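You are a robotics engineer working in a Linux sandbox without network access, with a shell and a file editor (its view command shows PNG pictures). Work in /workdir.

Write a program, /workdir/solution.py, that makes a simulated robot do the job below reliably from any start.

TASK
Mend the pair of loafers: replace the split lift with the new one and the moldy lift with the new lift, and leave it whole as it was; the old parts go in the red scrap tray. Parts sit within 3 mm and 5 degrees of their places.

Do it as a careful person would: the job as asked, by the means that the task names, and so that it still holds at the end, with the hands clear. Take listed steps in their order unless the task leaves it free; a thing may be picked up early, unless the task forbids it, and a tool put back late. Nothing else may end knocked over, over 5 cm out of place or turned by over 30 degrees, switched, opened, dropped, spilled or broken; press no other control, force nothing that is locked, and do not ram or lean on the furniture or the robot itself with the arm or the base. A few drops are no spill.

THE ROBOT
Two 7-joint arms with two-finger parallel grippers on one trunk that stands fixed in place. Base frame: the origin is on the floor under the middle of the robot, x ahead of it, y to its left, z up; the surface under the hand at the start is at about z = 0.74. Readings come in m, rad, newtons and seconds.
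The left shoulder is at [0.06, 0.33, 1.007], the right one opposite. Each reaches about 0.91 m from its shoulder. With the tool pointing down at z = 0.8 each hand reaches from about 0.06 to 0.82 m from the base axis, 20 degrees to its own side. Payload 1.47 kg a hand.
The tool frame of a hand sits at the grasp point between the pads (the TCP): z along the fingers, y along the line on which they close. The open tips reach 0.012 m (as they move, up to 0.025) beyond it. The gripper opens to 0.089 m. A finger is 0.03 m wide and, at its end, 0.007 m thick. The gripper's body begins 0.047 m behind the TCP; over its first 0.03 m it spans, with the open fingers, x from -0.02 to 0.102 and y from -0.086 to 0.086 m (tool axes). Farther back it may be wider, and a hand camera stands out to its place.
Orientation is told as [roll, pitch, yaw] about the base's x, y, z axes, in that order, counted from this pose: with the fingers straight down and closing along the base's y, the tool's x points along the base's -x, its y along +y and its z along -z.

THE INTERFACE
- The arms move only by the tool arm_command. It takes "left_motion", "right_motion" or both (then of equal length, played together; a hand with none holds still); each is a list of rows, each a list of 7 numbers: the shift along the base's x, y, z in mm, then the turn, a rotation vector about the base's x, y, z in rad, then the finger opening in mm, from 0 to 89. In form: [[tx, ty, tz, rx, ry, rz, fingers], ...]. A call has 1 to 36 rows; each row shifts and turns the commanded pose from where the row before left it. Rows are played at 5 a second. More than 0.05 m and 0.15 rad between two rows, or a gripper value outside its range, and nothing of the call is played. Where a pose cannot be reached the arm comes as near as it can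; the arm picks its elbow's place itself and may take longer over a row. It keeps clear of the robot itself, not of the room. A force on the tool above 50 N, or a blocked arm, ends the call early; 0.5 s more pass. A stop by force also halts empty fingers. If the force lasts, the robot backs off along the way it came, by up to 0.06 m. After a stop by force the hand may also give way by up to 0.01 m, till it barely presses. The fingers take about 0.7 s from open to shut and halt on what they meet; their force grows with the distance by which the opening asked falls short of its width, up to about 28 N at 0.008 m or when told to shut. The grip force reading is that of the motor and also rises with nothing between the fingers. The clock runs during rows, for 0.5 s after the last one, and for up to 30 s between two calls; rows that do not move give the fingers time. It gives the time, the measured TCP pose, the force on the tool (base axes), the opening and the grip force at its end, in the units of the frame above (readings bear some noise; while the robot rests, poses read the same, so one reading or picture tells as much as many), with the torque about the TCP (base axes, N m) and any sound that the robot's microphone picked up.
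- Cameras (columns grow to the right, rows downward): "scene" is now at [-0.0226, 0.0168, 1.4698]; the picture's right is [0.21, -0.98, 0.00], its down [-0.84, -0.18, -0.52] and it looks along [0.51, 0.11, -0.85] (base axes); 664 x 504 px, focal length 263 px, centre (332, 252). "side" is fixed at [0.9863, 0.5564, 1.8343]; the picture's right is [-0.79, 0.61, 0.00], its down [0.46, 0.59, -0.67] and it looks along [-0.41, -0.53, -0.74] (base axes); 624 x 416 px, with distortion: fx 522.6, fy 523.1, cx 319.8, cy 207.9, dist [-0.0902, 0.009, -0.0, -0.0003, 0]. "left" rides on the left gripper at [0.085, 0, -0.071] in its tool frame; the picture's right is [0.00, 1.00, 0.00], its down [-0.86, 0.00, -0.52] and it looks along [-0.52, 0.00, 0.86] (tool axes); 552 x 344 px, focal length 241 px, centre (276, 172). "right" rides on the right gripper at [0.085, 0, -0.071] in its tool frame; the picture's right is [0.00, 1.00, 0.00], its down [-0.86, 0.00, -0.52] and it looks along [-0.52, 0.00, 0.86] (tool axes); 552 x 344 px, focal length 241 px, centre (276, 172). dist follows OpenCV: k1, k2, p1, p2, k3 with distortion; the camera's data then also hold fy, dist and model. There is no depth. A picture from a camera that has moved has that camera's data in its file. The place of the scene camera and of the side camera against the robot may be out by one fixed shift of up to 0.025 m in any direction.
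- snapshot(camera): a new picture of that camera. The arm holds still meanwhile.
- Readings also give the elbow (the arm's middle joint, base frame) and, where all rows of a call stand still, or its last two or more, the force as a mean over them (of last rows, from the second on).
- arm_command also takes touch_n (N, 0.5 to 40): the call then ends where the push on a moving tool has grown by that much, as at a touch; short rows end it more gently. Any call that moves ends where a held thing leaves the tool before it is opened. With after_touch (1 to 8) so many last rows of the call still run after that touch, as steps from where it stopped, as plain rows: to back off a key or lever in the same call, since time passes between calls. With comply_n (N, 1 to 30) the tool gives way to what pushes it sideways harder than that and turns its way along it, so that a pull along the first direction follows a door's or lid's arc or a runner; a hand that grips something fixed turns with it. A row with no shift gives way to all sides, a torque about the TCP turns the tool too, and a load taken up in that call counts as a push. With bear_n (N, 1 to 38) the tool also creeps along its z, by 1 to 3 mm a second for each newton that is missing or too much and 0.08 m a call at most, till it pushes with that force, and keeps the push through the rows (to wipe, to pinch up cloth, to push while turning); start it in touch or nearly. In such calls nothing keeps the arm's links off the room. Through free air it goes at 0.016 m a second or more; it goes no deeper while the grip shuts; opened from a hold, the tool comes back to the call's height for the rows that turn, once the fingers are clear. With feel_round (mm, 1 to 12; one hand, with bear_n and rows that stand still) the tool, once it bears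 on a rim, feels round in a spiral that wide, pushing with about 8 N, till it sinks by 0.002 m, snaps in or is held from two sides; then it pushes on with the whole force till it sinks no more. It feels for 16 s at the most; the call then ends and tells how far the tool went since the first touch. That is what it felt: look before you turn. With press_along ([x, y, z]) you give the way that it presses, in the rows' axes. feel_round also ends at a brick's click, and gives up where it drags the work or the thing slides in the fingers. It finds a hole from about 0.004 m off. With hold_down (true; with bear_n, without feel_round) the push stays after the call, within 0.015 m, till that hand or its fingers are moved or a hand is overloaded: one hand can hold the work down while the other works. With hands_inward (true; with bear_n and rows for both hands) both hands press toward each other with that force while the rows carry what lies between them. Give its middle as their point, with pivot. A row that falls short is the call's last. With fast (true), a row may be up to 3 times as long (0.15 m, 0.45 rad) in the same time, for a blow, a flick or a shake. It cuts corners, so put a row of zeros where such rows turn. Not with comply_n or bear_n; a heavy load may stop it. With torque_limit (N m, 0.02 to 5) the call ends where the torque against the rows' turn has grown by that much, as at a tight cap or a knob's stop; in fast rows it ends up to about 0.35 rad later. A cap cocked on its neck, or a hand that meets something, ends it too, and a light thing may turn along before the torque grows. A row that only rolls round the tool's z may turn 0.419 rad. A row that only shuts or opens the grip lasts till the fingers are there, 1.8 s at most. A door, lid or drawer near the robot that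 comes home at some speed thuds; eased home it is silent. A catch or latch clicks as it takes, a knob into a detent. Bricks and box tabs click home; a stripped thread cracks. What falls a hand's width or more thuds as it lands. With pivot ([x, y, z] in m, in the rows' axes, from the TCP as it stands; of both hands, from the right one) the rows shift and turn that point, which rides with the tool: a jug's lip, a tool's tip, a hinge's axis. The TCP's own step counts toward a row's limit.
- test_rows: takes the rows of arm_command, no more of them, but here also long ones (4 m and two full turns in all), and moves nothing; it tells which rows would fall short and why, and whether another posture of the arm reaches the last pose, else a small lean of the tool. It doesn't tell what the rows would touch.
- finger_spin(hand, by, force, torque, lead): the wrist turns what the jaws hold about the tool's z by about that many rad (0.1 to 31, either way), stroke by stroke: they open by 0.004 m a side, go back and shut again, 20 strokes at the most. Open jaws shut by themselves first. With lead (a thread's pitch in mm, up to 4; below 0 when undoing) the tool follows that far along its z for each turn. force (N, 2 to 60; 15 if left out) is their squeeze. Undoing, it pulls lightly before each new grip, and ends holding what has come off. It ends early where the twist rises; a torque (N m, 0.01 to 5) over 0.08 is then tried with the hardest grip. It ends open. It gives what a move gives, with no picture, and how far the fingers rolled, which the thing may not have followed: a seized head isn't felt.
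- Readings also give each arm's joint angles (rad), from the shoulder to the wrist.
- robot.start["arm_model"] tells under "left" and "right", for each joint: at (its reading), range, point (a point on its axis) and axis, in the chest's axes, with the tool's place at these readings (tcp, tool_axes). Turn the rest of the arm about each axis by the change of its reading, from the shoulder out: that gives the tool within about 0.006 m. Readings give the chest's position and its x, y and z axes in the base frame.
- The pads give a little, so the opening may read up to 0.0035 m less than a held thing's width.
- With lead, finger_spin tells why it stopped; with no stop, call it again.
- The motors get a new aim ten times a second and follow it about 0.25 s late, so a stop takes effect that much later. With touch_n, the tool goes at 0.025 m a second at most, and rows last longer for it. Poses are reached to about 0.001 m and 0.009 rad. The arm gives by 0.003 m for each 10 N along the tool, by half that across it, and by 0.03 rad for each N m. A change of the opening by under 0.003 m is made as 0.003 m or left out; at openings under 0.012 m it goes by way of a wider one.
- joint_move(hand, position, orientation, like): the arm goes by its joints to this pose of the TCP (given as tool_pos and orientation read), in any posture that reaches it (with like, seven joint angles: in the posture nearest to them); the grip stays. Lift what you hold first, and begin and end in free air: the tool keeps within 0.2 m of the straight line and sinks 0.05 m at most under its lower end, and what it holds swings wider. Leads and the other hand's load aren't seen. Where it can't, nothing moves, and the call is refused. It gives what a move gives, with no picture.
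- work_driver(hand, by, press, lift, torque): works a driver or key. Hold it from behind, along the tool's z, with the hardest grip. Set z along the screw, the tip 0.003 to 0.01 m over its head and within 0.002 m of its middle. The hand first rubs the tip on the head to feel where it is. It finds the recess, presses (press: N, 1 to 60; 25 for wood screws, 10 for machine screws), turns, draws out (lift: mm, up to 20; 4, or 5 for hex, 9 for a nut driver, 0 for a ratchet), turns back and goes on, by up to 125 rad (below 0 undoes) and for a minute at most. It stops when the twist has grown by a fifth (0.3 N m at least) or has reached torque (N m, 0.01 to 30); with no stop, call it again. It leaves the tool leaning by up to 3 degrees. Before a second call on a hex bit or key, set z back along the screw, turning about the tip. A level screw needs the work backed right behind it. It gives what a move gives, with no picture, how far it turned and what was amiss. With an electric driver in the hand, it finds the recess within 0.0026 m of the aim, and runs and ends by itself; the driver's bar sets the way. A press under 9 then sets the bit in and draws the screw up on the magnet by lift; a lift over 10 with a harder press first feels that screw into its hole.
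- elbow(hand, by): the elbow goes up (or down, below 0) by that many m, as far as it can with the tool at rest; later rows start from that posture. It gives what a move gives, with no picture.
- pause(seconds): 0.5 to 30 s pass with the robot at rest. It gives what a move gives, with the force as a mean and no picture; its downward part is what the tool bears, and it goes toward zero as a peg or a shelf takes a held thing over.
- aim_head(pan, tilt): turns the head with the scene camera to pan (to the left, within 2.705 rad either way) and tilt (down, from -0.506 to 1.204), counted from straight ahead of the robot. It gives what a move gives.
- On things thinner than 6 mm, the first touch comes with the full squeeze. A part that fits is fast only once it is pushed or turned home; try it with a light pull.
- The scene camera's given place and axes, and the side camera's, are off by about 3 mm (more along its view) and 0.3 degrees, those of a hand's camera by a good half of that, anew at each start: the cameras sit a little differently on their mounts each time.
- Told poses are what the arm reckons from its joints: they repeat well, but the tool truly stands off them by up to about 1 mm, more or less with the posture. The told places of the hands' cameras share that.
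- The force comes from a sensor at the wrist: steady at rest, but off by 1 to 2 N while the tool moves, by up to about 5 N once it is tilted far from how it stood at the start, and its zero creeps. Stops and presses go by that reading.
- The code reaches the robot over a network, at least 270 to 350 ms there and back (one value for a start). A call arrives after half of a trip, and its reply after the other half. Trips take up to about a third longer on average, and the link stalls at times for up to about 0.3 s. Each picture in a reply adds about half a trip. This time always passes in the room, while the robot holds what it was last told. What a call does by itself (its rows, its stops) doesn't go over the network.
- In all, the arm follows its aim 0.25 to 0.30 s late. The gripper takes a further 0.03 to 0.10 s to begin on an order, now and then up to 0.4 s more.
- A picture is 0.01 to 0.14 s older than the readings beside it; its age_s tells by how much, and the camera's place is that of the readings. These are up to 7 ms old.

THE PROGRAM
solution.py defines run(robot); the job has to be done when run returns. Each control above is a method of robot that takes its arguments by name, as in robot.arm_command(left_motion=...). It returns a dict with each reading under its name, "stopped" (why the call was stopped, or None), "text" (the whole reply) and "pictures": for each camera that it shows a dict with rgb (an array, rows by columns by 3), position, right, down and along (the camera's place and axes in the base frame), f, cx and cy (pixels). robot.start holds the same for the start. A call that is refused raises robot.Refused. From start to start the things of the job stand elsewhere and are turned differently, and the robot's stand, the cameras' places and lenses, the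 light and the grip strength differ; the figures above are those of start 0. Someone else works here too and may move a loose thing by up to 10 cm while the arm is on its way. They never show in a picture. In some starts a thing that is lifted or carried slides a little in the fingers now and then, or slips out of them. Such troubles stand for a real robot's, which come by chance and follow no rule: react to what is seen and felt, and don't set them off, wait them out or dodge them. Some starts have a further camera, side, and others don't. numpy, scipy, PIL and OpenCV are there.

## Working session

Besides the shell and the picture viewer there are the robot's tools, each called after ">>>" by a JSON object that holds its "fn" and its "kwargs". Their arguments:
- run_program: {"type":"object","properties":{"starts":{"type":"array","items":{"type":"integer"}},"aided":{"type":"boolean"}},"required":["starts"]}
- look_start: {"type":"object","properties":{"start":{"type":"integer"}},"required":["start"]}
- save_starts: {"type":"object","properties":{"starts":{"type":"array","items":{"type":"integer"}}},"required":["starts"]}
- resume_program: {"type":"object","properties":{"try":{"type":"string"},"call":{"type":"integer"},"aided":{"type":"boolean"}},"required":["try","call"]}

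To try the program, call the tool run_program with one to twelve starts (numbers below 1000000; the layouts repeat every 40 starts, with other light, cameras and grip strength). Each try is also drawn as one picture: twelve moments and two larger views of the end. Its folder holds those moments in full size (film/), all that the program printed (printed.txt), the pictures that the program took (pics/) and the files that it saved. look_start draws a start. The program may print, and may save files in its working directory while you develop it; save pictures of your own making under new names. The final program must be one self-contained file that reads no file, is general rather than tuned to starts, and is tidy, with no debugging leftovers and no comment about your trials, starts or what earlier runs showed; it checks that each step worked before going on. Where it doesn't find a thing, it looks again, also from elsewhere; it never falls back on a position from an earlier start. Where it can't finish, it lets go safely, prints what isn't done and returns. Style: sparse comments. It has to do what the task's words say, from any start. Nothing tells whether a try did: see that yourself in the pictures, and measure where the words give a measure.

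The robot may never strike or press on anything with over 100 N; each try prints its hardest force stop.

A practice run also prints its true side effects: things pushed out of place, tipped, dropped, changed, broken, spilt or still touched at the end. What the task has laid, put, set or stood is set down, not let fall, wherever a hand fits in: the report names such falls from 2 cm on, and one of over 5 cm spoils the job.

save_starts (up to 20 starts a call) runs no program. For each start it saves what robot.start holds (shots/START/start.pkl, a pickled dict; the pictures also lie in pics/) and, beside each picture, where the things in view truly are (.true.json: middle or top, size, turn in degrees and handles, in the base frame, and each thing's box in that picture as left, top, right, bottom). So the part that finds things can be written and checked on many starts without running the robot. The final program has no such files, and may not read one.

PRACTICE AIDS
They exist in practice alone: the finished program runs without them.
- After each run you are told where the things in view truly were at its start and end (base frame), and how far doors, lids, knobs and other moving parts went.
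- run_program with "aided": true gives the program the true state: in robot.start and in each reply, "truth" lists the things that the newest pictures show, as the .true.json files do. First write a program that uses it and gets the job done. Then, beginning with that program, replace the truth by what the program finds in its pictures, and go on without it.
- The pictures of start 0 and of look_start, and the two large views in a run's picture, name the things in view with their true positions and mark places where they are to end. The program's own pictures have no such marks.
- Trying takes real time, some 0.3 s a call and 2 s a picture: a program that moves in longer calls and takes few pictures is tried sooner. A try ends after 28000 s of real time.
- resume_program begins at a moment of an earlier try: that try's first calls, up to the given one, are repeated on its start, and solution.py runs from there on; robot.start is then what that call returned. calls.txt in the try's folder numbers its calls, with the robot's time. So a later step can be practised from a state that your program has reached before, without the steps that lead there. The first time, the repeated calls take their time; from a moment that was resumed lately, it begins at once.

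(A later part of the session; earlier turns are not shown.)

```bash
cd /workdir && cat p7_job.py
```

```text
class Heel:
    """The seat of a heel, what is missing from its pins, and the arm and grip that work on it."""

    def __init__(self, pose):
        self.pose, self.readings = pose, 0
        self.missing = []
        self.spoilt = self.clicked = True
        self.doubtful = False
        self.name = self.arm = self.grip = None

    @property
    def free_level(self):
        return self.pose.shifted((3 - len(self.missing)) * LIFT * UP)

    @property
    def mended(self):
        return self.clicked and not self.spoilt

    @property
    def wanted(self):
        return self.missing[-1] if self.missing and not self.spoilt else None

    def lose(self, kind):
        self.missing.append("new lift" if kind in OLD else kind)
        self.spoilt, self.clicked = self.spoilt and kind not in OLD, False

    def gain(self, kind):
        self.missing.pop()
        self.spoilt = self.spoilt or kind in OLD

    def note(self, seen, kind):
        """Average in where a gripped part sat; the cap's reading only serves till a lift has been read."""
        self.readings += kind != "heel cap"
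        x, y, _ = self.pose.to_local(seen.place)
        self.pose = self.pose.moved(np.array([x, y, 0, 0, 0, 0]) / max(self.readings, 1))


class Cobbler:
    # Where the camera goes and what it looks at, in the stand's frame; the second round is for what the first misses.
    OUTLOOKS = ((((-0.19, -0.06), (-0.17, -0.03)), ((-0.17, 0.06), (-0.16, 0.0)), ((-0.12, 0.19), (-0.1, 0.12)),
                 ((0.05, 0.14), (0.05, 0.06)), ((0.2, 0.22), (0.22, 0.1)), ((0.3, 0.06), (0.26, 0.03)),
                 ((0.19, -0.06), (0.2, -0.06))),
                (((0.16, -0.14), (0.17, -0.15)), ((0.15, 0.05), (0.15, 0.02)), ((-0.02, 0.21), (0.0, 0.15)),
                 ((0.0, 0.0), (0.0, -0.04)), ((0.0, -0.11), (0.0, -0.1)), ((-0.17, -0.14), (-0.17, -0.15))))
    GRIPS = [Grip(yaw, lean) for yaw in np.arange(-12, 12) * np.pi / 12 for lean in (0.0, 0.15, 0.3, 0.45, -0.2)]
    # A cap that lies on its tread is taken at a slant, stood on its straight edge and taken again from its other face.
    SLANT, COUNTER_SLANT = Grip(np.pi / 2, 1.0), Grip(np.pi / 2, 1.0, OTHER_FACE)
    NUDGES = 0.0012 * np.array([(0, 0), (0, 1), (0, -1), (1, 0), (-1, 0), (1, 1), (-1, -1), (1, -1), (-1, 1), (0, 2), (0, -2)])

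    def __init__(self, robot):
        self.robot = robot
        self.arms = [Arm(robot, name) for name in HANDS]
        self.arm = self.stand = self.room = None
        self.heels = []
        self.tray = Thing("tray")
        self.loose = [Thing("new lift"), Thing("new lift")]
        self.scrapped, self.tried = {}, []
        self.held = self.grip = None
        self.ready = False

    # Getting about

    def use(self, arm):
        if arm is self.arm:
            return
        if self.arm:
            self.rise()
        for other in self.arms:
            if other is not arm:
                other.rest()
        arm.wake()
        self.arm = arm
        if self.stand and arm.bench_tint is None:
            view = self.view_from(self.stand.to_world([0.0, 0.1, 0.39]), self.stand.to_world([0.0, 0.1, 0.0]))
            arm.bench_tint = view.colour(self.stand.to_world(AROUND_STAND))

    def rise(self, z=TABLE + 0.3):
        if self.arm.aim.place[2] < z:
            self.arm.go(self.arm.aim.at_height(z))

    def look(self):
        view = self.arm.look()
        if self.arm.holding:
            self.held.pose = self.arm.tool @ self.grip.inverse()
            view.hide(self.held.hull(0.003))
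        return view

    def view_from(self, eye, target):
        self.rise()
        refused = []
        for pose in self.arm.viewpoints(eye, target):
            if all(pose.distance(other) > 0.04 for other in refused):
                try:
                    self.arm.swing(pose)
                    break
                except self.robot.Refused:
                    refused.append(pose)
        return self.look()

    def travel(self, goal, hover):
        """Go up, across and over a goal, no higher than is needed to clear everything on the way."""
        arm = self.arm
        points = hand_points(arm.opening)
        if arm.holding:
            points = np.r_[points, self.grip.to_local(prism(OUTLINE, 0.0))]
        self.furnish()
        z = goal.place[2] + hover
        while z < TABLE + 0.23:
            sweep = arm.sweep(arm.aim.at_height(max(z, arm.aim.place[2])), goal.at_height(z))
            if self.room.rise_over(np.array([pose.to_world(points) for pose in sweep])) < -0.014:
                break
            z += 0.01
        self.rise(z)
        arm.swing(goal.at_height(z))
        if z > goal.place[2] + hover:
            arm.go(goal.shifted(hover * UP), touch_n=8)

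    # Keeping track of the bench

    def things(self):
        scrapped = [Thing(kind, self.tray.pose @ pose) for kind, pose in self.scrapped.items()]
        return [thing for thing in [self.tray, *self.loose, *scrapped] if thing.pose]

    def furnish(self, without=None):
        self.room.furnish([thing for thing in self.things() if thing is not without])

    def find_heels(self):
        """Find the stand and its heels, the split one first, and choose how to work on each."""
        self.stand = None
        self.use(self.arms[0])
        for x, y in ((0.5, 0.04), (0.52, -0.1), (0.55, 0.2), (0.4, 0.1), (0.6, 0.05), (0.45, 0.35), (0.42, -0.15)):
            view = self.view_from(np.array([x, y, TABLE + 0.44]), np.array([x, y - 0.06, TABLE]))
            self.stand = find_stand(view)
            if self.stand:
                break
        else:
            raise Trouble("the loafers were not found")
        self.arm.bench_tint = view.colour(self.stand.to_world(AROUND_STAND))
        self.heels = [Heel(self.stand.moved([x, 0, SEAT, 0, 0, 0])) for x in HEELS]
        views = self.survey()
        if not self.tray.pose:
            raise Trouble("the scrap tray was not found")
        self.heels.sort(key=lambda heel: greenness(views, heel.pose))
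        for heel, name in zip(self.heels, OLD):
            ways = [(arm, Grip(yaw)) for yaw in (-np.pi / 2, np.pi / 2) for arm in self.arms]
            ways = [(arm, grip) for arm, grip in ways if arm.reaches(heel.pose @ grip.tool)]
            if not ways:
                raise Trouble("a heel is out of reach")
            heel.name = name
            heel.arm, heel.grip = min(ways, key=lambda way: way[0].chain.stretch(heel.pose @ way[1].tool) > 0.62)

    def survey(self):
        """Look at the bench from all round, and from further places if something is still missing."""
        views = []
        for outlooks in self.OUTLOOKS:
            views += [self.view_from(self.stand.to_world([*eye, 0.39]), self.stand.to_world([*target, 0.0]))
                      for eye, target in outlooks]
            if self.take_stock(views):
                break
        return views

    def take_stock(self, views):
        """Find the tray and the loose parts, and map what else stands there. Returns whether all were found."""
        trays = [found for found in map(find_tray, views) if found]
        if trays:
            self.move_tray(max(trays, key=lambda found: found[0])[1])
        for part in self.loose:
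            if part.pose and max(refine(view, part.kind, part.pose)[0] for view in views) < 0.5:
                part.pose = None
        missing = [part for part in self.loose if not part.pose]
        self.room = Room(self.stand, views, self.things())
        for part in missing:
            self.furnish()
            poses = filter(None, map(self.room.settle, filter(self.unclaimed, locate(views, part.kind, self.stand))))
            part.pose = min(poses, key=self.failures_near, default=None)
        if missing:
            self.room = Room(self.stand, views, self.things())
        return bool(trays) and all(part.pose for part in self.loose)

    def failures_near(self, pose):
        return sum(pose.distance(other) < 0.04 for other in self.tried)

    def unclaimed(self, pose):
        """Whether a part seen there is none of those that are already known, on the bench or in a heel."""
        in_heel = any(pose.distance(heel.pose) < 0.035 and pose.place[2] < heel.free_level.place[2] - 0.004 for heel in self.heels)
        twice = any(pose.distance(thing.pose) < 0.012 for thing in self.things() if thing is not self.tray)
        return not in_heel and not twice and pose.place[2] > TABLE - 0.01 and self.stand.to_local(pose.place)[1] > BACKDROP + 0.03

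    def move_tray(self, pose):
        if self.tray.pose and abs(wrap(pose.yaw - self.tray.pose.yaw)) > np.pi / 2:
            pose = pose.moved([0, 0, 0, 0, 0, np.pi])
        self.tray.pose = pose

    def find_again(self, part):
        """Look for a part where it was and round about. Returns how far it has moved, or None if it is gone."""
        view, before = self.look(), part.pose
        quality, pose = refine(view, part.kind, before, 0.005, 0.005)
        if quality < 0.5:
            part.pose = None
            found = [item for item in find_parts(view, part.kind, before.place, 0.13) if self.unclaimed(item[1])]
            quality, pose = max([(quality, pose), *found], key=lambda item: item[0])
        if quality <= 0.33:
            part.pose = None
            return None
        part.pose, part.inverted = pose, part.kind == "heel cap" and shows_holes(view, pose)
        return pose.distance(before) + 0.05 * Rotation.from_matrix(pose.axes @ before.axes.T).magnitude()

    # Picking up and setting down

    def plan_grip(self, parts, heel):
        """The part, arm and grip to use, and how crowded that is; a grip that needs no second pick is preferred."""
        options = []
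        for part in parts:
            if part.pose:
                self.furnish(without=part)
                direct = self.SLANT if part.inverted or part.on_edge else heel.grip
                for grip in [direct] if part.on_edge else [direct, *self.GRIPS]:
                    tool, points = part.pose @ grip.tool, part.pose.to_world(grip.points)
                    crowding = self.room.crowding(points) + 100 * self.straddles_tray(points)
                    cost = crowding + (0 if grip is direct else grip.cost + 5) + 10 * part.pose.distance(heel.pose)
                    cost += sum(20 for other in self.tried if other.distance(tool) < 0.012 and abs(wrap(other.yaw - tool.yaw)) < 0.4)
                    options += [(cost + 6 * (arm is not heel.arm), part, arm, grip, crowding) for arm in self.arms]
        for _, part, arm, grip, crowding in sorted(options, key=lambda option: option[0]):
            if arm.reaches(part.pose @ grip.tool):
                return part, arm, grip, crowding
        return None

    def straddles_tray(self, points):
        """Whether a hand there would have the tray's wall between its fingers."""
        points = np.abs(self.tray.pose.to_local(points))
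        inside = np.all(points[points[:, 2] < TRAY_RIM, :2] < TRAY[2] - 0.002, axis=1)
        return inside.any() and not inside.all()

    def pick_up(self, parts, heel):
        """Take one of some like parts, looking for it again on the way down."""
        if len(self.tried) % 4 == 3:
            for part in parts:
                part.pose = None
        kind, plan = parts[0].kind, self.plan_grip(parts, heel)
        if not plan:
            self.survey()
            plan = self.plan_grip(parts, heel)
        if not plan:
            raise Trouble(f"no {kind} was found within reach")
        part, arm, grip, crowding = plan
        if crowding > (6 if self.failures_near(part.pose) else 12) and part.drags < 3 and self.draw_out(part):
            return
        if crowding > 100:
            part.pose = None
            raise Trouble(f"there is no room to grip the {kind}")
        self.tried.append(part.pose @ grip.tool)
        self.come_down(arm, part, grip.tool, grip.wide)
        if arm.lower((part.pose @ grip.tool).place[2], 5) > 0.003:
            arm.shift(0.02 * UP)
            raise Trouble(f"something is in the way of the {kind}")
        if not self.close(part, grip):
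            part.pose = None
            raise Trouble(f"the fingers missed the {kind}")
        self.loose.remove(part)
        self.tried.clear()
        self.ready = (arm is heel.arm and grip is heel.grip and arm.opening < 0.0535 and part.on_bench
                      and kind == heel.wanted and not part.inverted)
        arm.shift(0.02 * UP, 0.007)

    def come_down(self, arm, part, tool, aperture):
        """Bring the hand to just above a pose in a part's frame, following the part by two looks on the way."""
        self.use(arm)
        arm.fingers(aperture)
        self.travel(part.pose @ tool, 0.08)
        for height in (0.08, 0.03):
            if height < 0.08 and arm.lower((part.pose @ tool).place[2] + height, 5) > 0.003:
                arm.shift(0.02 * UP)
                raise Trouble(f"something is in the way of the {part.kind}")
            moved = self.find_again(part)
            if moved is None or moved > 0.012:
                raise Trouble(f"the {part.kind} is not where it was")
            arm.go((part.pose @ tool).at_height(arm.aim.place[2]))

    def draw_out(self, part):
        """Slide a hemmed-in part under the shut fingertips to where there is more room; False if there is no way to."""
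        self.furnish(without=part)
        steps = grid_round(np.zeros(2), 0.036, 0.004, 0.0).reshape(-1, 1, 3)
        rim = part.pose.to_world(loop(OUTLINE * 0.85, 0.006)[0])
        costs = np.min([grip.cost + self.room.crowding(part.pose.to_world(grip.points) + steps) for grip in self.GRIPS[::5]], axis=0)
        costs += sum(100 * (self.room.crowding(rim + share * steps) > 12) for share in (0.5, 1.0))
        step = steps[np.argmin(costs + 60 * np.linalg.norm(steps[:, 0], axis=1)), 0]
        ways = []
        for yaw in np.arange(12) * np.pi / 6:
            tool = Pose.hand([0, 0, part.height + tip_reach(0.0)], yaw)
            start = part.pose @ tool
            crowding = self.room.crowding(start.to_world(hand_points(0.0)) + [[0 * step], [step]]).max()
            ways += [(crowding, arm, tool) for arm in self.arms if crowding < 12 and arm.reaches(start)]
        if not ways or np.linalg.norm(step) < 0.006:
            return False
        _, arm, tool = min(ways, key=lambda way: way[0] + 2 * (way[1] is not self.arm))
        part.drags += 1
        self.come_down(arm, part, tool, 0.0)
        arm.lower((part.pose @ tool).place[2] - 0.004, 3)
        arm.shift(step, 0.003, bear_n=4)
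        arm.shift(0.03 * UP)
        part.pose = None
        self.survey()
        return True

    def close(self, part, grip):
        """Shut the fingers on a part that is still at rest, and see how it sits between them."""
        arm = self.arm
        width = arm.fingers(0.04)
        if not 0.047 < width < 0.068:
            arm.fingers(grip.wide)
            return False
        self.centre()
        view = arm.look()
        if grip.square and width < 0.0535:
            pose = part.pose.moved([part.pose.to_local(arm.tool.place)[0], 0, 0, 0, 0, 0])
            if not arm.calibrated:
                self.calibrate(view, part.kind, pose)
            quality, pose = refine(view, part.kind, pose, 0.0, 0.006, 0.06)
        else:
            quality, pose = refine(view, part.kind, part.pose, 0.006, 0.006, 0.9)
        arm.holding, self.held, self.grip = True, part, pose.inverse() @ arm.tool
        return True

    def centre(self):
        """Give way along the closing line till neither finger pushes a fixed part aside."""
        across = self.arm.aim.axes[:, 1]
        for _ in range(3):
            push = (self.arm.read("force") - self.arm.idle_force) @ across
            if abs(push) < 2.0:
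                break
            self.arm.shift(np.clip(2e-4 * push, -0.002, 0.002) * across)

    def calibrate(self, view, kind, pose):
        """Correct the camera's place by a part of known height that lies midway between the fingers."""
        arm, shape = self.arm, shape_of(kind)
        seen = search(view, shape, pose, view.colour(pose.to_world(FACE + LIFT * UP)),
                      x=either_way(0.005, 0.001), y=either_way(0.013, 0.001), z=either_way(0.006, 0.0012))
        seen, support = fit([view], shape, seen, x=0.003, y=0.005, z=0.003, yaw=0.03)
        if support > 0.5:
            arm.lens = arm.lens - (pose.to_local(seen.place) * [1, 0, 1]) @ pose.axes.T @ arm.tool.axes
            arm.calibrated, view.eye = kind != "heel cap", arm.tool.to_world(arm.lens)

    def has_slid(self):
        view, before = self.arm.look(), self.arm.tool @ self.grip.inverse()
        now = refine(view, self.held.kind, before, 0.0, 0.012, 0.06)[1]
        return now.distance(before) > 0.0008 or abs(wrap(now.yaw - before.yaw)) > 0.03

    def release(self, gap=0.012):
        self.arm.holding = False
        self.arm.fingers(self.arm.opening + gap)
        self.arm.shift(0.03 * UP, 0.01)

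    def plan_place(self, spots, yaws, costs, gap, lie=AS_IS, then=None):
        """The best spot and yaw for the held part to lie on; `then` is an arm and grip that must work there too."""
        width = self.arm.opening
        hand = self.grip.to_world(hand_points(width + gap, width))
        hand = lie.to_world(np.r_[hand, prism(HALO / 1.33, 0.003), *([then[1].points] if then else [])])
        table = np.array([costs + self.room.crowding(spots[:, None] + hand @ about_z(yaw).T)
                          + 0.4 * abs(wrap(yaw + self.grip.yaw - self.arm.aim.yaw)) for yaw in yaws])
        for index in np.argsort(table, axis=None)[:9000]:
            spot = Pose.flat(spots[index % len(spots)], yaws[index // len(spots)])
            if self.arm.reaches(spot @ lie @ self.grip) and (not then or then[0].reaches(spot @ lie @ then[1].tool)):
                return spot
        raise Trouble(f"there is no room to put the {self.held.kind} down")

    def set_down(self, pose, gap):
        """Lower the held part till it touches and let go; False, and still held, if it touches too early."""
        arm, goal = self.arm, pose @ self.grip
        arm.go(goal.at_height(arm.aim.place[2]))
        if arm.lower(goal.place[2] - 0.002, 3.5) > 0.013:
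            arm.shift(0.03 * UP)
            return False
        self.release(gap)
        return True

    def park(self, heel=None):
        """One try at setting the held part down on a bare place where the grip that it needs next can take it."""
        part, lie, then = self.held, AS_IS, heel and (heel.arm, heel.grip)
        if heel and part.inverted:
            lie, then = (ON_EDGE, (self.arm, self.COUNTER_SLANT)) if self.grip.lean > 0.8 else (AS_IS, (self.arm, self.SLANT))
        self.furnish()
        spots = grid_round(self.stand.place, 0.3, 0.008, TABLE).reshape(-1, 3)
        spots = spots[self.room.elbow_room[self.room.cells(spots)] > 0.036]
        start = (heel.pose if heel else self.arm.aim).place
        costs = 8 * np.linalg.norm(spots - start, axis=1) + 60 * self.room.hazard_between(start, spots)
        costs += (np.maximum(0, 0.052 - self.room.elbow_room[self.room.cells(spots)]) / 0.007) ** 2
        costs += sum(20 * (np.linalg.norm((spots - other.place)[:, :2], axis=1) < 0.04) for other in self.tried)
        spot = self.plan_place(spots, self.stand.yaw + np.arange(24) * np.pi / 12, costs, 0.012, lie, then)
        self.tried.append(spot)
        self.travel(spot @ lie @ self.grip, 0.08)
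        view, patch = self.look(), spot.to_world(mesh(*[np.linspace(-0.03, 0.03, 9)] * 2).reshape(-1, 3))
        clutter = view.sees(patch) & (view.sample(view.shows("bench"), patch) < 0.5)
        if clutter.mean() < 0.1 and self.set_down(spot @ lie, 0.012):
            turned = lie is ON_EDGE
            self.loose.append(Thing(part.kind, spot @ lie @ (OTHER_FACE if turned else AS_IS), part.inverted and not turned))
            self.held = None
            self.tried.clear()
        else:
            self.room.draw(self.room.bare, spot, OUTLINE, 0)

    def scrap(self):
        """One try at setting the held part down in the free end of the tray, the fingers opening along its length."""
        kind, before = self.held.kind, self.tray.pose
        if self.scrapped:
            # The fingertips stay just above the first lift.
            slots = np.array([[-0.031 * np.sign(pose.place[0]), 0.0, TRAY_FLOOR + LIFT + 0.001] for pose in self.scrapped.values()])
        else:
            slots = box((-0.026, 0.026), (0.0,), (TRAY_FLOOR,))
        self.furnish()
        yaws = before.yaw - self.grip.yaw + np.array([-0.5, 0.5]) * np.pi
        slot = before.inverse() @ self.plan_place(before.to_world(slots), yaws, 0.0, 0.005)
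        self.travel(before @ slot @ self.grip, 0.1)
        found = find_tray(self.look())
        if found:
            self.move_tray(found[1])
        else:
            self.survey()
        if self.tray.pose.distance(before) > 0.012 or abs(wrap(self.tray.pose.yaw - before.yaw)) > 0.2:
            raise Trouble("the tray has moved")
        if not found:
            self.travel(self.tray.pose @ slot @ self.grip, 0.1)
        if not self.set_down(self.tray.pose @ slot, 0.005):
            self.survey()
            raise Trouble(f"the {kind} does not go into the tray")
        self.held, slot = None, slot.at_height(TRAY_FLOOR)
        self.arm.shift(0.06 * UP)
        if not lies_in_tray(self.look(), self.tray.pose @ slot):
            self.loose.append(Thing(kind))
            raise Trouble(f"the {kind} is not seen in the tray")
        self.scrapped[kind] = slot

    # Work on the heels

    def hover(self, heel, level):
        """Bring the open hand over a level of a heel and look at it."""
        self.use(heel.arm)
        self.arm.fingers(heel.grip.wide)
        self.travel(level @ heel.grip.tool, 0.03)
        return self.look()

    def take_off(self, heel):
        """Draw the top part off the pins and keep it in the hand."""
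        arm, level = heel.arm, heel.free_level.shifted(-LIFT * UP)
        view = self.hover(heel, level)
        part = Thing(kind_of_lift(view, level) if heel.missing else "heel cap", level)
        if not heel.missing:
            quality, seen = refine(view, part.kind, level, 0.008, 0.008, 0.0)
            if quality < 0.2:
                raise Trouble("the heel cap is not where it should be")
            part.pose = Pose(seen.place, level.axes)
        goal = part.pose @ heel.grip.tool
        arm.go(goal.at_height(arm.aim.place[2]))
        if arm.lower(goal.place[2], 6) > 0.003 or not self.close(part, heel.grip):
            raise Trouble(f"the fingers did not get round the {part.kind}")
        heel.note(arm.tool @ self.grip.inverse(), part.kind)
        heel.lose(part.kind)
        self.ready = False
        arm.shift((heel.pose.place[2] + PINS + 0.012 - level.place[2]) * UP, 0.005)

    def put_on(self, heel):
        """Slide the held part down the pins; it stays in the hand, for a fresh grip, if it has slid or will not go on."""
        arm, seat, kind = self.arm, heel.free_level, self.held.kind
        above = heel.pose.place[2] + PINS + 0.006 - seat.place[2]
        self.travel(seat @ self.grip, above + 0.01)
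        self.ready = False
        for nudge in self.NUDGES:
            if self.has_slid():
                return
            goal = seat.moved([*nudge, 0, 0, 0, 0]) @ self.grip
            arm.go(goal.shifted(above * UP))
            arm.sounds.clear()
            if arm.lower(goal.place[2] - 0.003, 10, 0.004) < 0.007:
                self.release()
                if not self.sits_on(heel, kind, self.look()):
                    raise Trouble(f"the {kind} does not sit on its heel")
                return
            arm.go(goal.shifted(above * UP))
        heel.doubtful = True
        raise Trouble(f"the {kind} does not go onto the pins")

    def sight(self, heel):
        """Read afresh where the pins are, from the outline of what is uppermost round them."""
        level = heel.free_level.shifted(-LIFT * UP)
        heel.readings, heel.doubtful = 0, False
        heel.note(refine(self.hover(heel, level), "new lift", level, 0.01, 0.01, 0.0)[1], "new lift")

    def sits_on(self, heel, kind, view):
        """Whether the part that has just left the hand is seated on the heel; if so, that is noted."""
        quality, pose = refine(view, kind, heel.free_level)
        if quality < 0.25 or pose.distance(heel.pose) > 0.003 or abs(wrap(pose.yaw - heel.pose.yaw)) > 0.08:
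            return False
        heel.gain(kind)
        heel.clicked = kind == "heel cap" and "snap" in self.arm.sounds
        self.held = None
        return True

    def press(self, heel):
        """Press the cap with the fingertips, harder and harder, till it clicks."""
        arm, top = heel.arm, heel.pose.shifted((2 * LIFT + CAP) * UP)
        goal = top @ heel.grip.tool.at_height(tip_reach(0.0))
        self.use(arm)
        arm.fingers(0.0)
        self.travel(goal, 0.015)
        arm.sounds.clear()
        idle = arm.read("force")
        arm.lower(goal.place[2] - 0.004, 6)
        for _ in range(18):
            push = arm.read("force") - idle
            if "snap" in arm.sounds or push[2] > 38:
                break
            arm.shift(np.r_[1.5e-4 * push[:2], -0.003])
        arm.go(goal.shifted(0.03 * UP))
        heel.clicked = "snap" in arm.sounds
        if not heel.clicked:
            raise Trouble("the heel cap did not click")

    def recover(self, heel):
        """Account for a part that has slipped out: it is back on the pins, or it has to be looked for."""
        kind = self.held.kind
        self.arm.shift(0.02 * UP)
        if not self.sits_on(heel, kind, self.hover(heel, heel.free_level)):
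            self.loose.append(Thing(kind))
            self.held = None
            self.survey()

    def step(self, heel):
        """Do the next thing that this heel needs."""
        strays = [part for part in self.loose if part.tries < 3 and (part.kind in OLD or part.pose and not part.on_bench)]
        if self.held and not self.arm.holding:
            self.recover(heel)
        elif self.held and self.held.kind in OLD:
            self.scrap()
        elif self.held and self.ready:
            self.put_on(heel)
        elif self.held:
            self.park(heel)
        elif strays:
            strays[0].tries += 1
            self.pick_up(strays[:1], heel)
        elif heel.doubtful:
            self.sight(heel)
        elif heel.spoilt:
            self.take_off(heel)
        elif heel.wanted:
            self.pick_up([part for part in self.loose if part.kind == heel.wanted], heel)
        else:
            self.press(heel)

    def attempt(self, action, *arguments):
        try:
            action(*arguments)
            return True
        except (Trouble, self.robot.Refused) as trouble:
            print(f"Setback: {trouble}.")
            return False

    def mend(self, heel):
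        setbacks = 0
        for _ in range(80):
            setbacks += not self.attempt(self.step, heel)
            if heel.mended or setbacks > 14:
                return

    def withdraw(self):
        """Set down whatever is still held and take the hand clear."""
        for _ in range(5):
            if self.arm.holding:
                self.attempt(self.park)
        self.attempt(self.rise)

    def left_undone(self):
        mended = [heel.name for heel in self.heels if heel.mended]
        return ([f"the heel with the {kind} is not mended" for kind in OLD if kind not in mended]
                + [f"the {kind} was not set down in the tray" for kind in OLD if kind not in self.scrapped])


def run(robot):
    cobbler = Cobbler(robot)
    if any(cobbler.attempt(cobbler.find_heels) for _ in range(2)):
        for heel in cobbler.heels:
            cobbler.mend(heel)
            if not heel.mended:
                break
    cobbler.withdraw()
    undone = cobbler.left_undone()
    print(f"Not done: {'; '.join(undone)}." if undone else "Both loafers are mended and the old lifts are in the tray.")
```

```bash
cd /workdir && cat p3_view.py p4_fit.py p5_find.py
```

```text
def matches(tint, kind):
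    low, high = np.array(COLOURS[kind]).T
    return np.all((tint > low) & (tint < high), axis=-1)


class View:
    """A hand camera's picture, with the fingers masked out."""

    def __init__(self, picture, tool, lens, opening):
        self.eye, self.axes = tool.to_world(lens), LENS_AXES @ tool.axes.T
        self.focal, self.centre = picture["f"], np.array([picture["cx"], picture["cy"]]) - 0.5
        self.rgb = np.asarray(picture["rgb"], np.float32)
        self.tone = np.sqrt(cv2.GaussianBlur(self.rgb, (0, 0), 0.7) + 4)
        self.tint = np.log(cv2.GaussianBlur(self.rgb, (0, 0), 1.0) + 4) @ TINT.T
        self.clear = np.ones(self.rgb.shape[:2], np.float32)
        half, tip = opening / 2, tip_reach(opening)
        for side in (-1, 1):
            for ys, zs in (((0, 0.009), (-0.03, 0.002)), ((0, 0.016), (-0.06, -0.022)), ((0, 0.042), (-0.075, -0.046))):
                self.hide(tool.to_world(box((-0.018, 0.018), side * (half + np.array(ys)), tip + np.array(zs))))

    def paint(self, image, points, value):
        cv2.fillConvexPoly(image, cv2.convexHull(np.round(self.project(points)).astype(np.int32)), value)

    def hide(self, points):
        self.paint(self.clear, points, 0.0)

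    def project(self, points):
        seen = (points - self.eye) @ self.axes.T
        return np.clip(self.centre + self.focal * seen[..., :2] / np.maximum(seen[..., 2:], 1e-3), -9999, 9999)

    @staticmethod
    def read(image, pixels):
        grid = pixels.reshape(-1, pixels.shape[-2], 2).astype(np.float32)
        values = cv2.remap(image, grid, None, cv2.INTER_LINEAR, borderMode=cv2.BORDER_CONSTANT)
        return values.reshape(pixels.shape[:-1] + image.shape[2:])

    def sample(self, image, points):
        return self.read(image, self.project(points))

    def sees(self, points):
        return self.sample(self.clear, points) > 0.99

    def colour(self, points):
        """Median tint at those of the points that are in view; not a number if too few are."""
        seen = self.sees(points)
        return np.median(self.sample(self.tint, points)[seen], axis=0) if seen.sum() >= 5 else np.full(3, np.nan)

    def shows(self, kind):
        """Where the picture has that kind's colour; the tint must have been set against the bench top's."""
        return (matches(self.tint, kind) * self.clear).astype(np.float32)

    def shifted(self, by):
        view = copy.copy(self)
        view.eye = self.eye + by
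        return view

    def silhouette(self, kind):
        """The same view with no edges but those round that kind's colour."""
        view = copy.copy(self)
        view.tone = 8 * cv2.GaussianBlur(self.shows(kind), (0, 0), 1.0)[..., None]
        return view


class Shape:
    """Edges of a thing: points, their tangents, and the way the wall faces for edges at a wall's foot."""

    def __init__(self, *loops):
        self.points, self.tangents, self.facing, self.wall = (np.concatenate(column) for column in zip(*loops))

    def visible(self, view, pose):
        """The edge points worth matching in that view, their inward normals in the picture, and which are on the skyline."""
        points = pose.to_world(self.points)
        pixels = view.project(points)
        along = view.project(pose.to_world(self.points + 1e-3 * self.tangents)) - pixels
        normals = along[:, ::-1] * [1, -1] / np.maximum(np.linalg.norm(along, axis=1, keepdims=True), 1e-9)
        outward = pose.axes @ np.cross(self.tangents, UP).T
        wall_seen = np.einsum("ij,ji->i", view.eye - points, outward) > 0
        foot = view.project(pose.to_world(self.points - self.wall[:, None] * UP))
        crowded = wall_seen & (self.wall > 0) & (np.abs(np.sum((foot - pixels) * normals, axis=1)) < 3.5)
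        keep = view.sees(points) & np.where(self.facing, wall_seen, ~crowded)
        return self.points[keep], normals[keep], ~(wall_seen & (self.wall > 0))[keep]


def loop(corners, z, step=0.002, foot=False, wall=0.0):
    """Evenly spaced edge points round an anticlockwise polygon."""
    corners = np.asarray(corners, float)
    sides = np.roll(corners, -1, axis=0) - corners
    lengths = np.linalg.norm(sides, axis=1)
    ends = np.cumsum(lengths)
    count = int(round(ends[-1] / step))
    run = (np.arange(count) + 0.5) * ends[-1] / count
    side = np.searchsorted(ends, run)
    tangents = sides[side] / lengths[side, None]
    points = corners[side] + tangents * (run - ends[side] + lengths[side])[:, None]
    return np.c_[points, np.full(count, z)], np.c_[tangents, np.zeros(count)], np.full(count, foot), np.full(count, wall)


def rectangle(x0, x1, y0, y1):
    return np.array([[x0, y0], [x1, y0], [x1, y1], [x0, y1]])


def arc(centre, radius, first, last, count):
    angles = np.linspace(first, last, count)
    return np.c_[np.cos(angles), np.sin(angles)] * radius + centre


def slab(outline, height, step=0.002):
    return loop(outline, height, step, wall=height), loop(outline, 0.0, step, foot=True)


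def edge_profiles(view, pixels, normals, radius):
    offsets = np.arange(-radius - 0.5, radius + 0.51, 0.5)
    tones = view.read(view.tone, pixels[:, None] + normals[:, None] * offsets[:, None])
    return offsets[1:-1], np.linalg.norm(tones[:, 2:] - tones[:, :-2], axis=2)


def search(view, shape, pose, colour=None, **ranges):
    """The best edge match on a grid of shifts (x, y, z) and turns (pitch, roll, yaw) round a pose.

    With a colour, that should also fill the shape and end at its skyline.
    """
    points, normals, skyline = shape.visible(view, pose)
    if len(points) < 15:
        return pose
    grids = np.meshgrid(*(ranges.get(name, [0.0]) for name in FREEDOMS), indexing="ij")
    moves = np.stack(grids, axis=-1).reshape(-1, 6)
    moved = np.einsum("mij,nj->mni", turn(moves[:, 3:]), points) + moves[:, None, :3]
    pixels = view.project(pose.to_world(moved))
    slope = np.linalg.norm(view.read(view.tone, pixels + normals) - view.read(view.tone, pixels - normals), axis=2)
    score = slope / (slope + 2.0)
    if colour is not None and np.isfinite(colour).all():
        alike = np.exp(-np.sum(((view.tint - colour) / np.float32([2.0, 0.33, 0.13])) ** 2, axis=2))
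        inner, outer = (view.read(alike, pixels + way * normals) for way in (2.2, -2.2))
        score += 0.7 * (inner + np.where(skyline, -outer, outer))
    score *= (view.read(view.clear, pixels + normals) > 0.99) & (view.read(view.clear, pixels - normals) > 0.99)
    return pose.moved(moves[np.argmax(np.mean(score, axis=1))])


def fit(views, shape, pose, radii=(3, 2, 2, 1.5), **spread):
    """Pull a pose onto the pictures' edges; spread names what may change, and by about how much.

    Returns the pose and the share of the outline that found a sharp edge.
    """
    free = [FREEDOMS.index(name) for name in spread]
    stiffness = np.diag(1 / np.array(list(spread.values())) ** 2)
    total, support = np.zeros(len(free)), 0.0
    for radius in radii:
        rows, misses, weights = [], [], []
        for view in views:
            points, normals, _ = shape.visible(view, pose)
            if len(points) < 8:
                continue
            pixels = view.project(pose.to_world(points))
            offsets, slope = edge_profiles(view, pixels, normals, radius + 0.5)
            best = 1 + np.argmax((slope * np.exp(-0.5 * (offsets / (1.2 * radius)) ** 2))[:, 1:-1], axis=1)
            before, peak, after = (slope[np.arange(len(best)), best + k] for k in (-1, 0, 1))
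            crest = np.clip(0.25 * (after - before) / np.maximum(2 * peak - before - after, 1e-3), -0.5, 0.5)
            misses.append(offsets[best] + crest)
            weights.append(peak ** 2 / (peak ** 2 + 0.3) * (peak > 0.9 * np.maximum(before, after)))
            nudged = [view.project(pose.moved(1e-4 * np.eye(6)[k]).to_world(points)) for k in free]
            rows.append(np.sum((np.array(nudged) - pixels) * normals, axis=2).T / 1e-4)
        if not rows:
            return pose, 0.0
        rows, misses, weights = np.concatenate(rows), np.concatenate(misses), np.concatenate(weights)
        step = np.zeros(len(free))
        for scale in (radius, 0.6 * radius, 0.35 * radius):
            trust = weights / (1 + ((misses - rows @ step) / scale) ** 2) ** 2
            step = np.linalg.solve(rows.T * trust @ rows + stiffness, rows.T @ (trust * misses) - stiffness @ total)
        total += step
        move = np.zeros(6)
        move[free] = step
        pose = pose.moved(move)
        support = np.mean(weights * (np.abs(misses - rows @ step) < 1.0))
    return pose, support


def stencil(res, half, yaw, *regions):
    """A top-view kernel from (polygon, weight) pairs, later ones painted over earlier ones."""
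    count = int(half / res)
    kernel = np.zeros((2 * count + 1, 2 * count + 1), np.float32)
    for polygon, weight in regions:
        corners = (polygon @ about_z(yaw)[:2, :2].T / res + count) * 16
        cv2.fillPoly(kernel, [np.round(corners).astype(np.int32)], weight, shift=4)
    return kernel


def peaks(image, grid, half, regions, turns, count):
    """Best matches in a top view of: mean over the +1 regions less mean over the -1 regions."""
    res = grid[0, 1, 0] - grid[0, 0, 0]
    scores = []
    for yaw in turns:
        kernel = stencil(res, half, yaw, *regions)
        kernel = (kernel > 0) / np.sum(kernel > 0) - (kernel < 0) / np.sum(kernel < 0)
        scores.append(cv2.filter2D(image.astype(np.float32), -1, kernel.astype(np.float32), borderType=cv2.BORDER_CONSTANT))
    best, which = np.max(scores, axis=0), np.argmax(scores, axis=0)
    rows, columns = np.nonzero((best == ndimage.maximum_filter(best, int(half / res))) & (best > 0.05))
    order = np.argsort(-best[rows, columns])[:count]
    return [(best[r, c], Pose.flat(grid[r, c], turns[which[r, c]])) for r, c in zip(rows[order], columns[order])]


# Parts: origin under the middle, +y towards the round end. Stand: origin on the bench between the heels, +y rearward.
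OUTLINE = np.r_[[[-0.025, -0.028], [0.025, -0.028]], arc([0, 0.002], 0.026, 0, np.pi, 33)]
HOLES = ([0.0, 0.010], [0.0, -0.014])
LIFT, CAP = 0.009, 0.010
HEELS = (-0.068, 0.068)
SEAT, PINS = 0.098, 0.026
PLATE = rectangle(-0.11, 0.11, -0.17, 0.078)
LABEL = rectangle(-0.08, 0.08, 0.041, 0.074)
PLATE_TOP = 0.011
BACKDROP = -0.24  # beyond the toes stand the instruction cards
SHOE = np.array([[0.03, 0.03], [0.027, -0.05], [0.016, -0.12], [0.016, -0.2], [0.045, -0.228], [0.085, -0.228],
                 [0.112, -0.19], [0.114, -0.12], [0.106, -0.05], [0.105, 0.02], [0.09, 0.043], [0.048, 0.043]])
TRAY = rectangle(-0.075, 0.075, -0.045, 0.045)
TRAY_FLOOR, TRAY_RIM = 0.004, 0.024

FACE = mesh([-0.018, -0.012, -0.007, 0.007, 0.012, 0.018], np.linspace(-0.022, 0.016, 8)).reshape(-1, 3)
HALO = loop(OUTLINE * 1.33, 0.0, 0.006)[0][:, :2]
FOOTPRINT = np.concatenate([loop(OUTLINE * share, 0.0)[0] for share in (0.96, 0.7, 0.4)])
AROUND_STAND = np.array([p for p in mesh(np.arange(-0.19, 0.24, 0.01), np.arange(-0.12, 0.21, 0.01)).reshape(-1, 3)
                         if abs(p[0]) > 0.125 or p[1] > 0.09])
STAND_SHAPE = Shape(loop(LABEL, PLATE_TOP, 0.004), *(loop(OUTLINE + [x, 0], SEAT + 2 * LIFT + CAP, 0.004) for x in HEELS))
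TRAY_SHAPE = Shape(loop(TRAY, TRAY_RIM, 0.004, wall=TRAY_RIM), loop(TRAY, 0.0, 0.004, foot=True))
LIFT_SHAPE = Shape(*slab(OUTLINE, LIFT), *(loop(arc(hole, 0.003, 2 * np.pi, 0, 17)[:-1], LIFT) for hole in HOLES))
CAP_SHAPE = Shape(*slab(OUTLINE * 0.972, CAP))  # black things look a little small

AS_IS = Pose(np.zeros(3), np.eye(3))
ON_EDGE = Pose([0.0, CAP / 2, 0.028], turn([np.pi / 2, 0.0, 0.0]))
OTHER_FACE = Pose([0.0, 0.0, CAP], turn([0.0, np.pi, 0.0]))


def thickness(kind):
    return CAP if kind == "heel cap" else LIFT


def shape_of(kind):
    return CAP_SHAPE if kind == "heel cap" else LIFT_SHAPE


def grid_round(centre, half, res, z):
    steps = np.arange(-half, half + res / 2, res)
    return mesh(centre[0] + steps, centre[1] + steps, z)


def find_stand(view):
    """The stand, told by its light label on a dark plate with two soles and two black caps beyond it."""
    grid = grid_round(view.eye, 0.5, 0.004, TABLE + PLATE_TOP)
    lightness = (view.sample(view.tint, grid)[..., 0] - np.median(view.tint[..., 0])) * view.sees(grid)
    middle = LABEL.mean(axis=0)
    regions = (rectangle(-0.108, 0.108, 0.02, 0.078) - middle, -1), (LABEL - middle, 1)
    for _, label in peaks(lightness, grid, 0.12, regions, np.arange(0, 2 * np.pi, np.pi / 36), 6):
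        for half_turn in (0, np.pi):
            pose = label.moved([0, 0, -PLATE_TOP, 0, 0, half_turn]).moved([0, -middle[1], 0, 0, 0, 0])
            pose = search(view, STAND_SHAPE, pose, x=either_way(0.006, 0.003), y=either_way(0.009, 0.003), yaw=either_way(0.06, 0.03))
            pose, support = fit([view], STAND_SHAPE, pose, x=0.01, y=0.01, yaw=0.1)
            paper = view.colour(pose.to_world(FACE * [3.5, 0.7, 1] + [0, 0.06, PLATE_TOP]))
            caps, soles = (np.array([view.colour(pose.to_world(FACE + [x, y, z])) for x in HEELS]) - paper
                           for y, z in ((0, SEAT + 2 * LIFT + CAP), (-0.07, SEAT)))
            if support > 0.55 and np.all(caps[:, 0] < -0.85) and np.all((soles - caps)[:, 1] > 0.45):
                return pose
    return None


def find_tray(view):
    """The red tray and how well its edges matched, or None."""
    grid = grid_round(view.eye, 0.4, 0.003, TABLE + TRAY_RIM / 2)
    red = view.sample(view.shows("tray"), grid) + 0.4 * ~view.sees(grid)
    regions = (TRAY * [1.2, 1.33], -1), (TRAY, 1)
    view = view.silhouette("tray")
    found = []
    for score, pose in peaks(red, grid, 0.11, regions, np.arange(0, np.pi, np.pi / 30), 2):
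        steps = either_way(0.012, 0.002)
        pose = search(view, TRAY_SHAPE, pose.moved([0, 0, -TRAY_RIM / 2, 0, 0, 0]), x=steps, y=steps, yaw=steps[::2] * 8)
        pose, support = fit([view], TRAY_SHAPE, pose, x=0.01, y=0.01, yaw=0.1)
        if score > 0.35 and support > 0.4:
            found.append((score * support * view.sees(pose.to_world(TRAY_SHAPE.points)).mean(), pose))
    return max(found, key=lambda item: item[0], default=None)


def lies_in_tray(view, pose):
    """Whether something covers the tray's floor at that pose, with red showing round it."""
    red, face = view.shows("tray"), pose.to_world(FACE + LIFT * UP)
    return view.sample(red, face).mean() < 0.3 and view.sample(red, pose.to_world(prism(HALO, 0.0))).mean() > 0.25


def either_way(span, step):
    return np.linspace(-span, span, 2 * round(span / step) + 1)


def refine(view, kind, pose, across=0.004, along=0.004, swing=0.18):
    """Fit a part near a pose, in its own plane. Returns a quality from 0 to 1, and the pose."""
    shape, colour = shape_of(kind), view.colour(pose.to_world(FACE + thickness(kind) * UP))
    pose = search(view, shape, pose, colour, x=either_way(across, 0.0014), y=either_way(along, 0.0014), yaw=either_way(swing, 0.06))
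    pose, support = fit([view], shape, pose, x=across + 1e-6, y=along, yaw=0.1)
    face = pose.to_world(FACE + thickness(kind) * UP)
    halo = pose.to_world(prism(HALO, thickness(kind) / 2))
    alike = np.abs(view.sample(view.tint, halo) - view.colour(face)) < [0.25, 0.15, 0.07]
    in_view = view.sees(pose.to_world(shape.points)).mean()
    coloured = np.mean(view.sample(view.shows(kind), face))
    return support * np.sqrt(in_view * coloured) * (1 - np.all(alike, axis=1).mean()), pose


def find_parts(view, kind, centre, half, level=TABLE):
    """Parts of that kind that lie flat at a level within a square, as (quality, pose), best first."""
    grid = grid_round(centre, half + 0.05, 0.002, level + thickness(kind))
    top = view.sample(view.shows(kind), grid)
    matched = peaks(top, grid, 0.05, ((OUTLINE * 1.3, -1), (OUTLINE, 1)), np.arange(0, 2 * np.pi, np.pi / 12), 5)
    found = [refine(view, kind, pose.at_height(level)) for score, pose in matched if score > 0.35]
    return sorted((item for item in found if item[0] > 0.35), key=lambda item: -item[0])


def triangulate(views, kind, pose):
    """Fit a part's height and tilt as well, from several views. Returns a quality and the pose."""
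    top = thickness(kind) * UP
    for slack in (0.01, 0.004, 0.004):
        sightings = sorted(((*refine(view, kind, pose, slack, slack), view) for view in views), key=lambda item: -item[0])
        sightings = [item for item in sightings if item[0] > max(0.25, 0.55 * sightings[0][0])]
        if len(sightings) < 2:
            return (0.6 * sightings[0][0], sightings[0][1]) if sightings else (0.0, pose)
        points = np.array([seen.to_world(top) for _, seen, _ in sightings])
        rays = points - [view.eye for _, _, view in sightings]
        across = np.array([1.002 * np.eye(3) - np.outer(ray, ray) / (ray @ ray) for ray in rays])
        centre = np.linalg.solve(across.sum(axis=0), np.einsum("nij,nj->i", across, points))
        aligned = [view.shifted(weight @ (centre - point)) for (_, _, view), weight, point in zip(sightings, across, points)]
        pose = fit(aligned, shape_of(kind), sightings[0][1].shifted(centre - points[0]), x=0.002, y=0.002, pitch=0.1, roll=0.1, yaw=0.1)[0]
    return (2 * sightings[0][0] + sightings[1][0]) / 3, pose


def locate(views, kind, stand):
    """Poses of the loose parts of that kind on which several views agree, best first."""
    found = [item for view in views for level in (TABLE + 0.005, TABLE + SEAT) for item in find_parts(view, kind, stand.place, 0.33, level)]
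    tried, scored = [], []
    for _, pose in sorted(found, key=lambda item: -item[0]):
        if all(np.linalg.norm(pose.place - other.place) > 0.03 for other in tried):
            tried.append(pose)
            scored.append(triangulate(views, kind, pose))
    poses = []
    for quality, pose in sorted(scored, key=lambda item: -item[0]):
        if quality > 0.42 and all(pose.distance(other) > 0.03 for other in poses):
            poses.append(pose)
    return poses


def greenness(views, seat):
    """How green the back of a heel is; it tells the moldy one from the split one."""
    wall = seat.to_world(prism(arc([0, 0.002], 0.026, 0.7, np.pi - 0.7, 15), *np.linspace(0, 2 * LIFT, 10))).reshape(10, 15, 3)
    greens = [np.max(np.mean(view.sample(view.tint, wall)[..., 2], axis=1)) for view in views
              if view.sees(wall).all() and seat.to_local(view.eye)[1] > 0.1]
    return np.mean(greens) if greens else 0.0


def shows_holes(view, pose):
    """Whether two dark pin holes show on top, as they do on a cap that lies on its tread."""
    middle, ring = (view.sample(view.tint, np.array([pose.to_world(prism(arc(hole, radius, 0, 2 * np.pi, 12), CAP)) for hole in HOLES]))
                    for radius in (0.001, 0.0055))
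    return np.median(ring[..., 0]) - np.mean(middle[..., 0]) > 0.35


def kind_of_lift(view, pose):
    _, warmth, green = view.colour(pose.to_world(FACE + LIFT * UP))
    return "moldy lift" if green > 0.03 else "brown lift" if warmth > 0.3 else "split lift"
```

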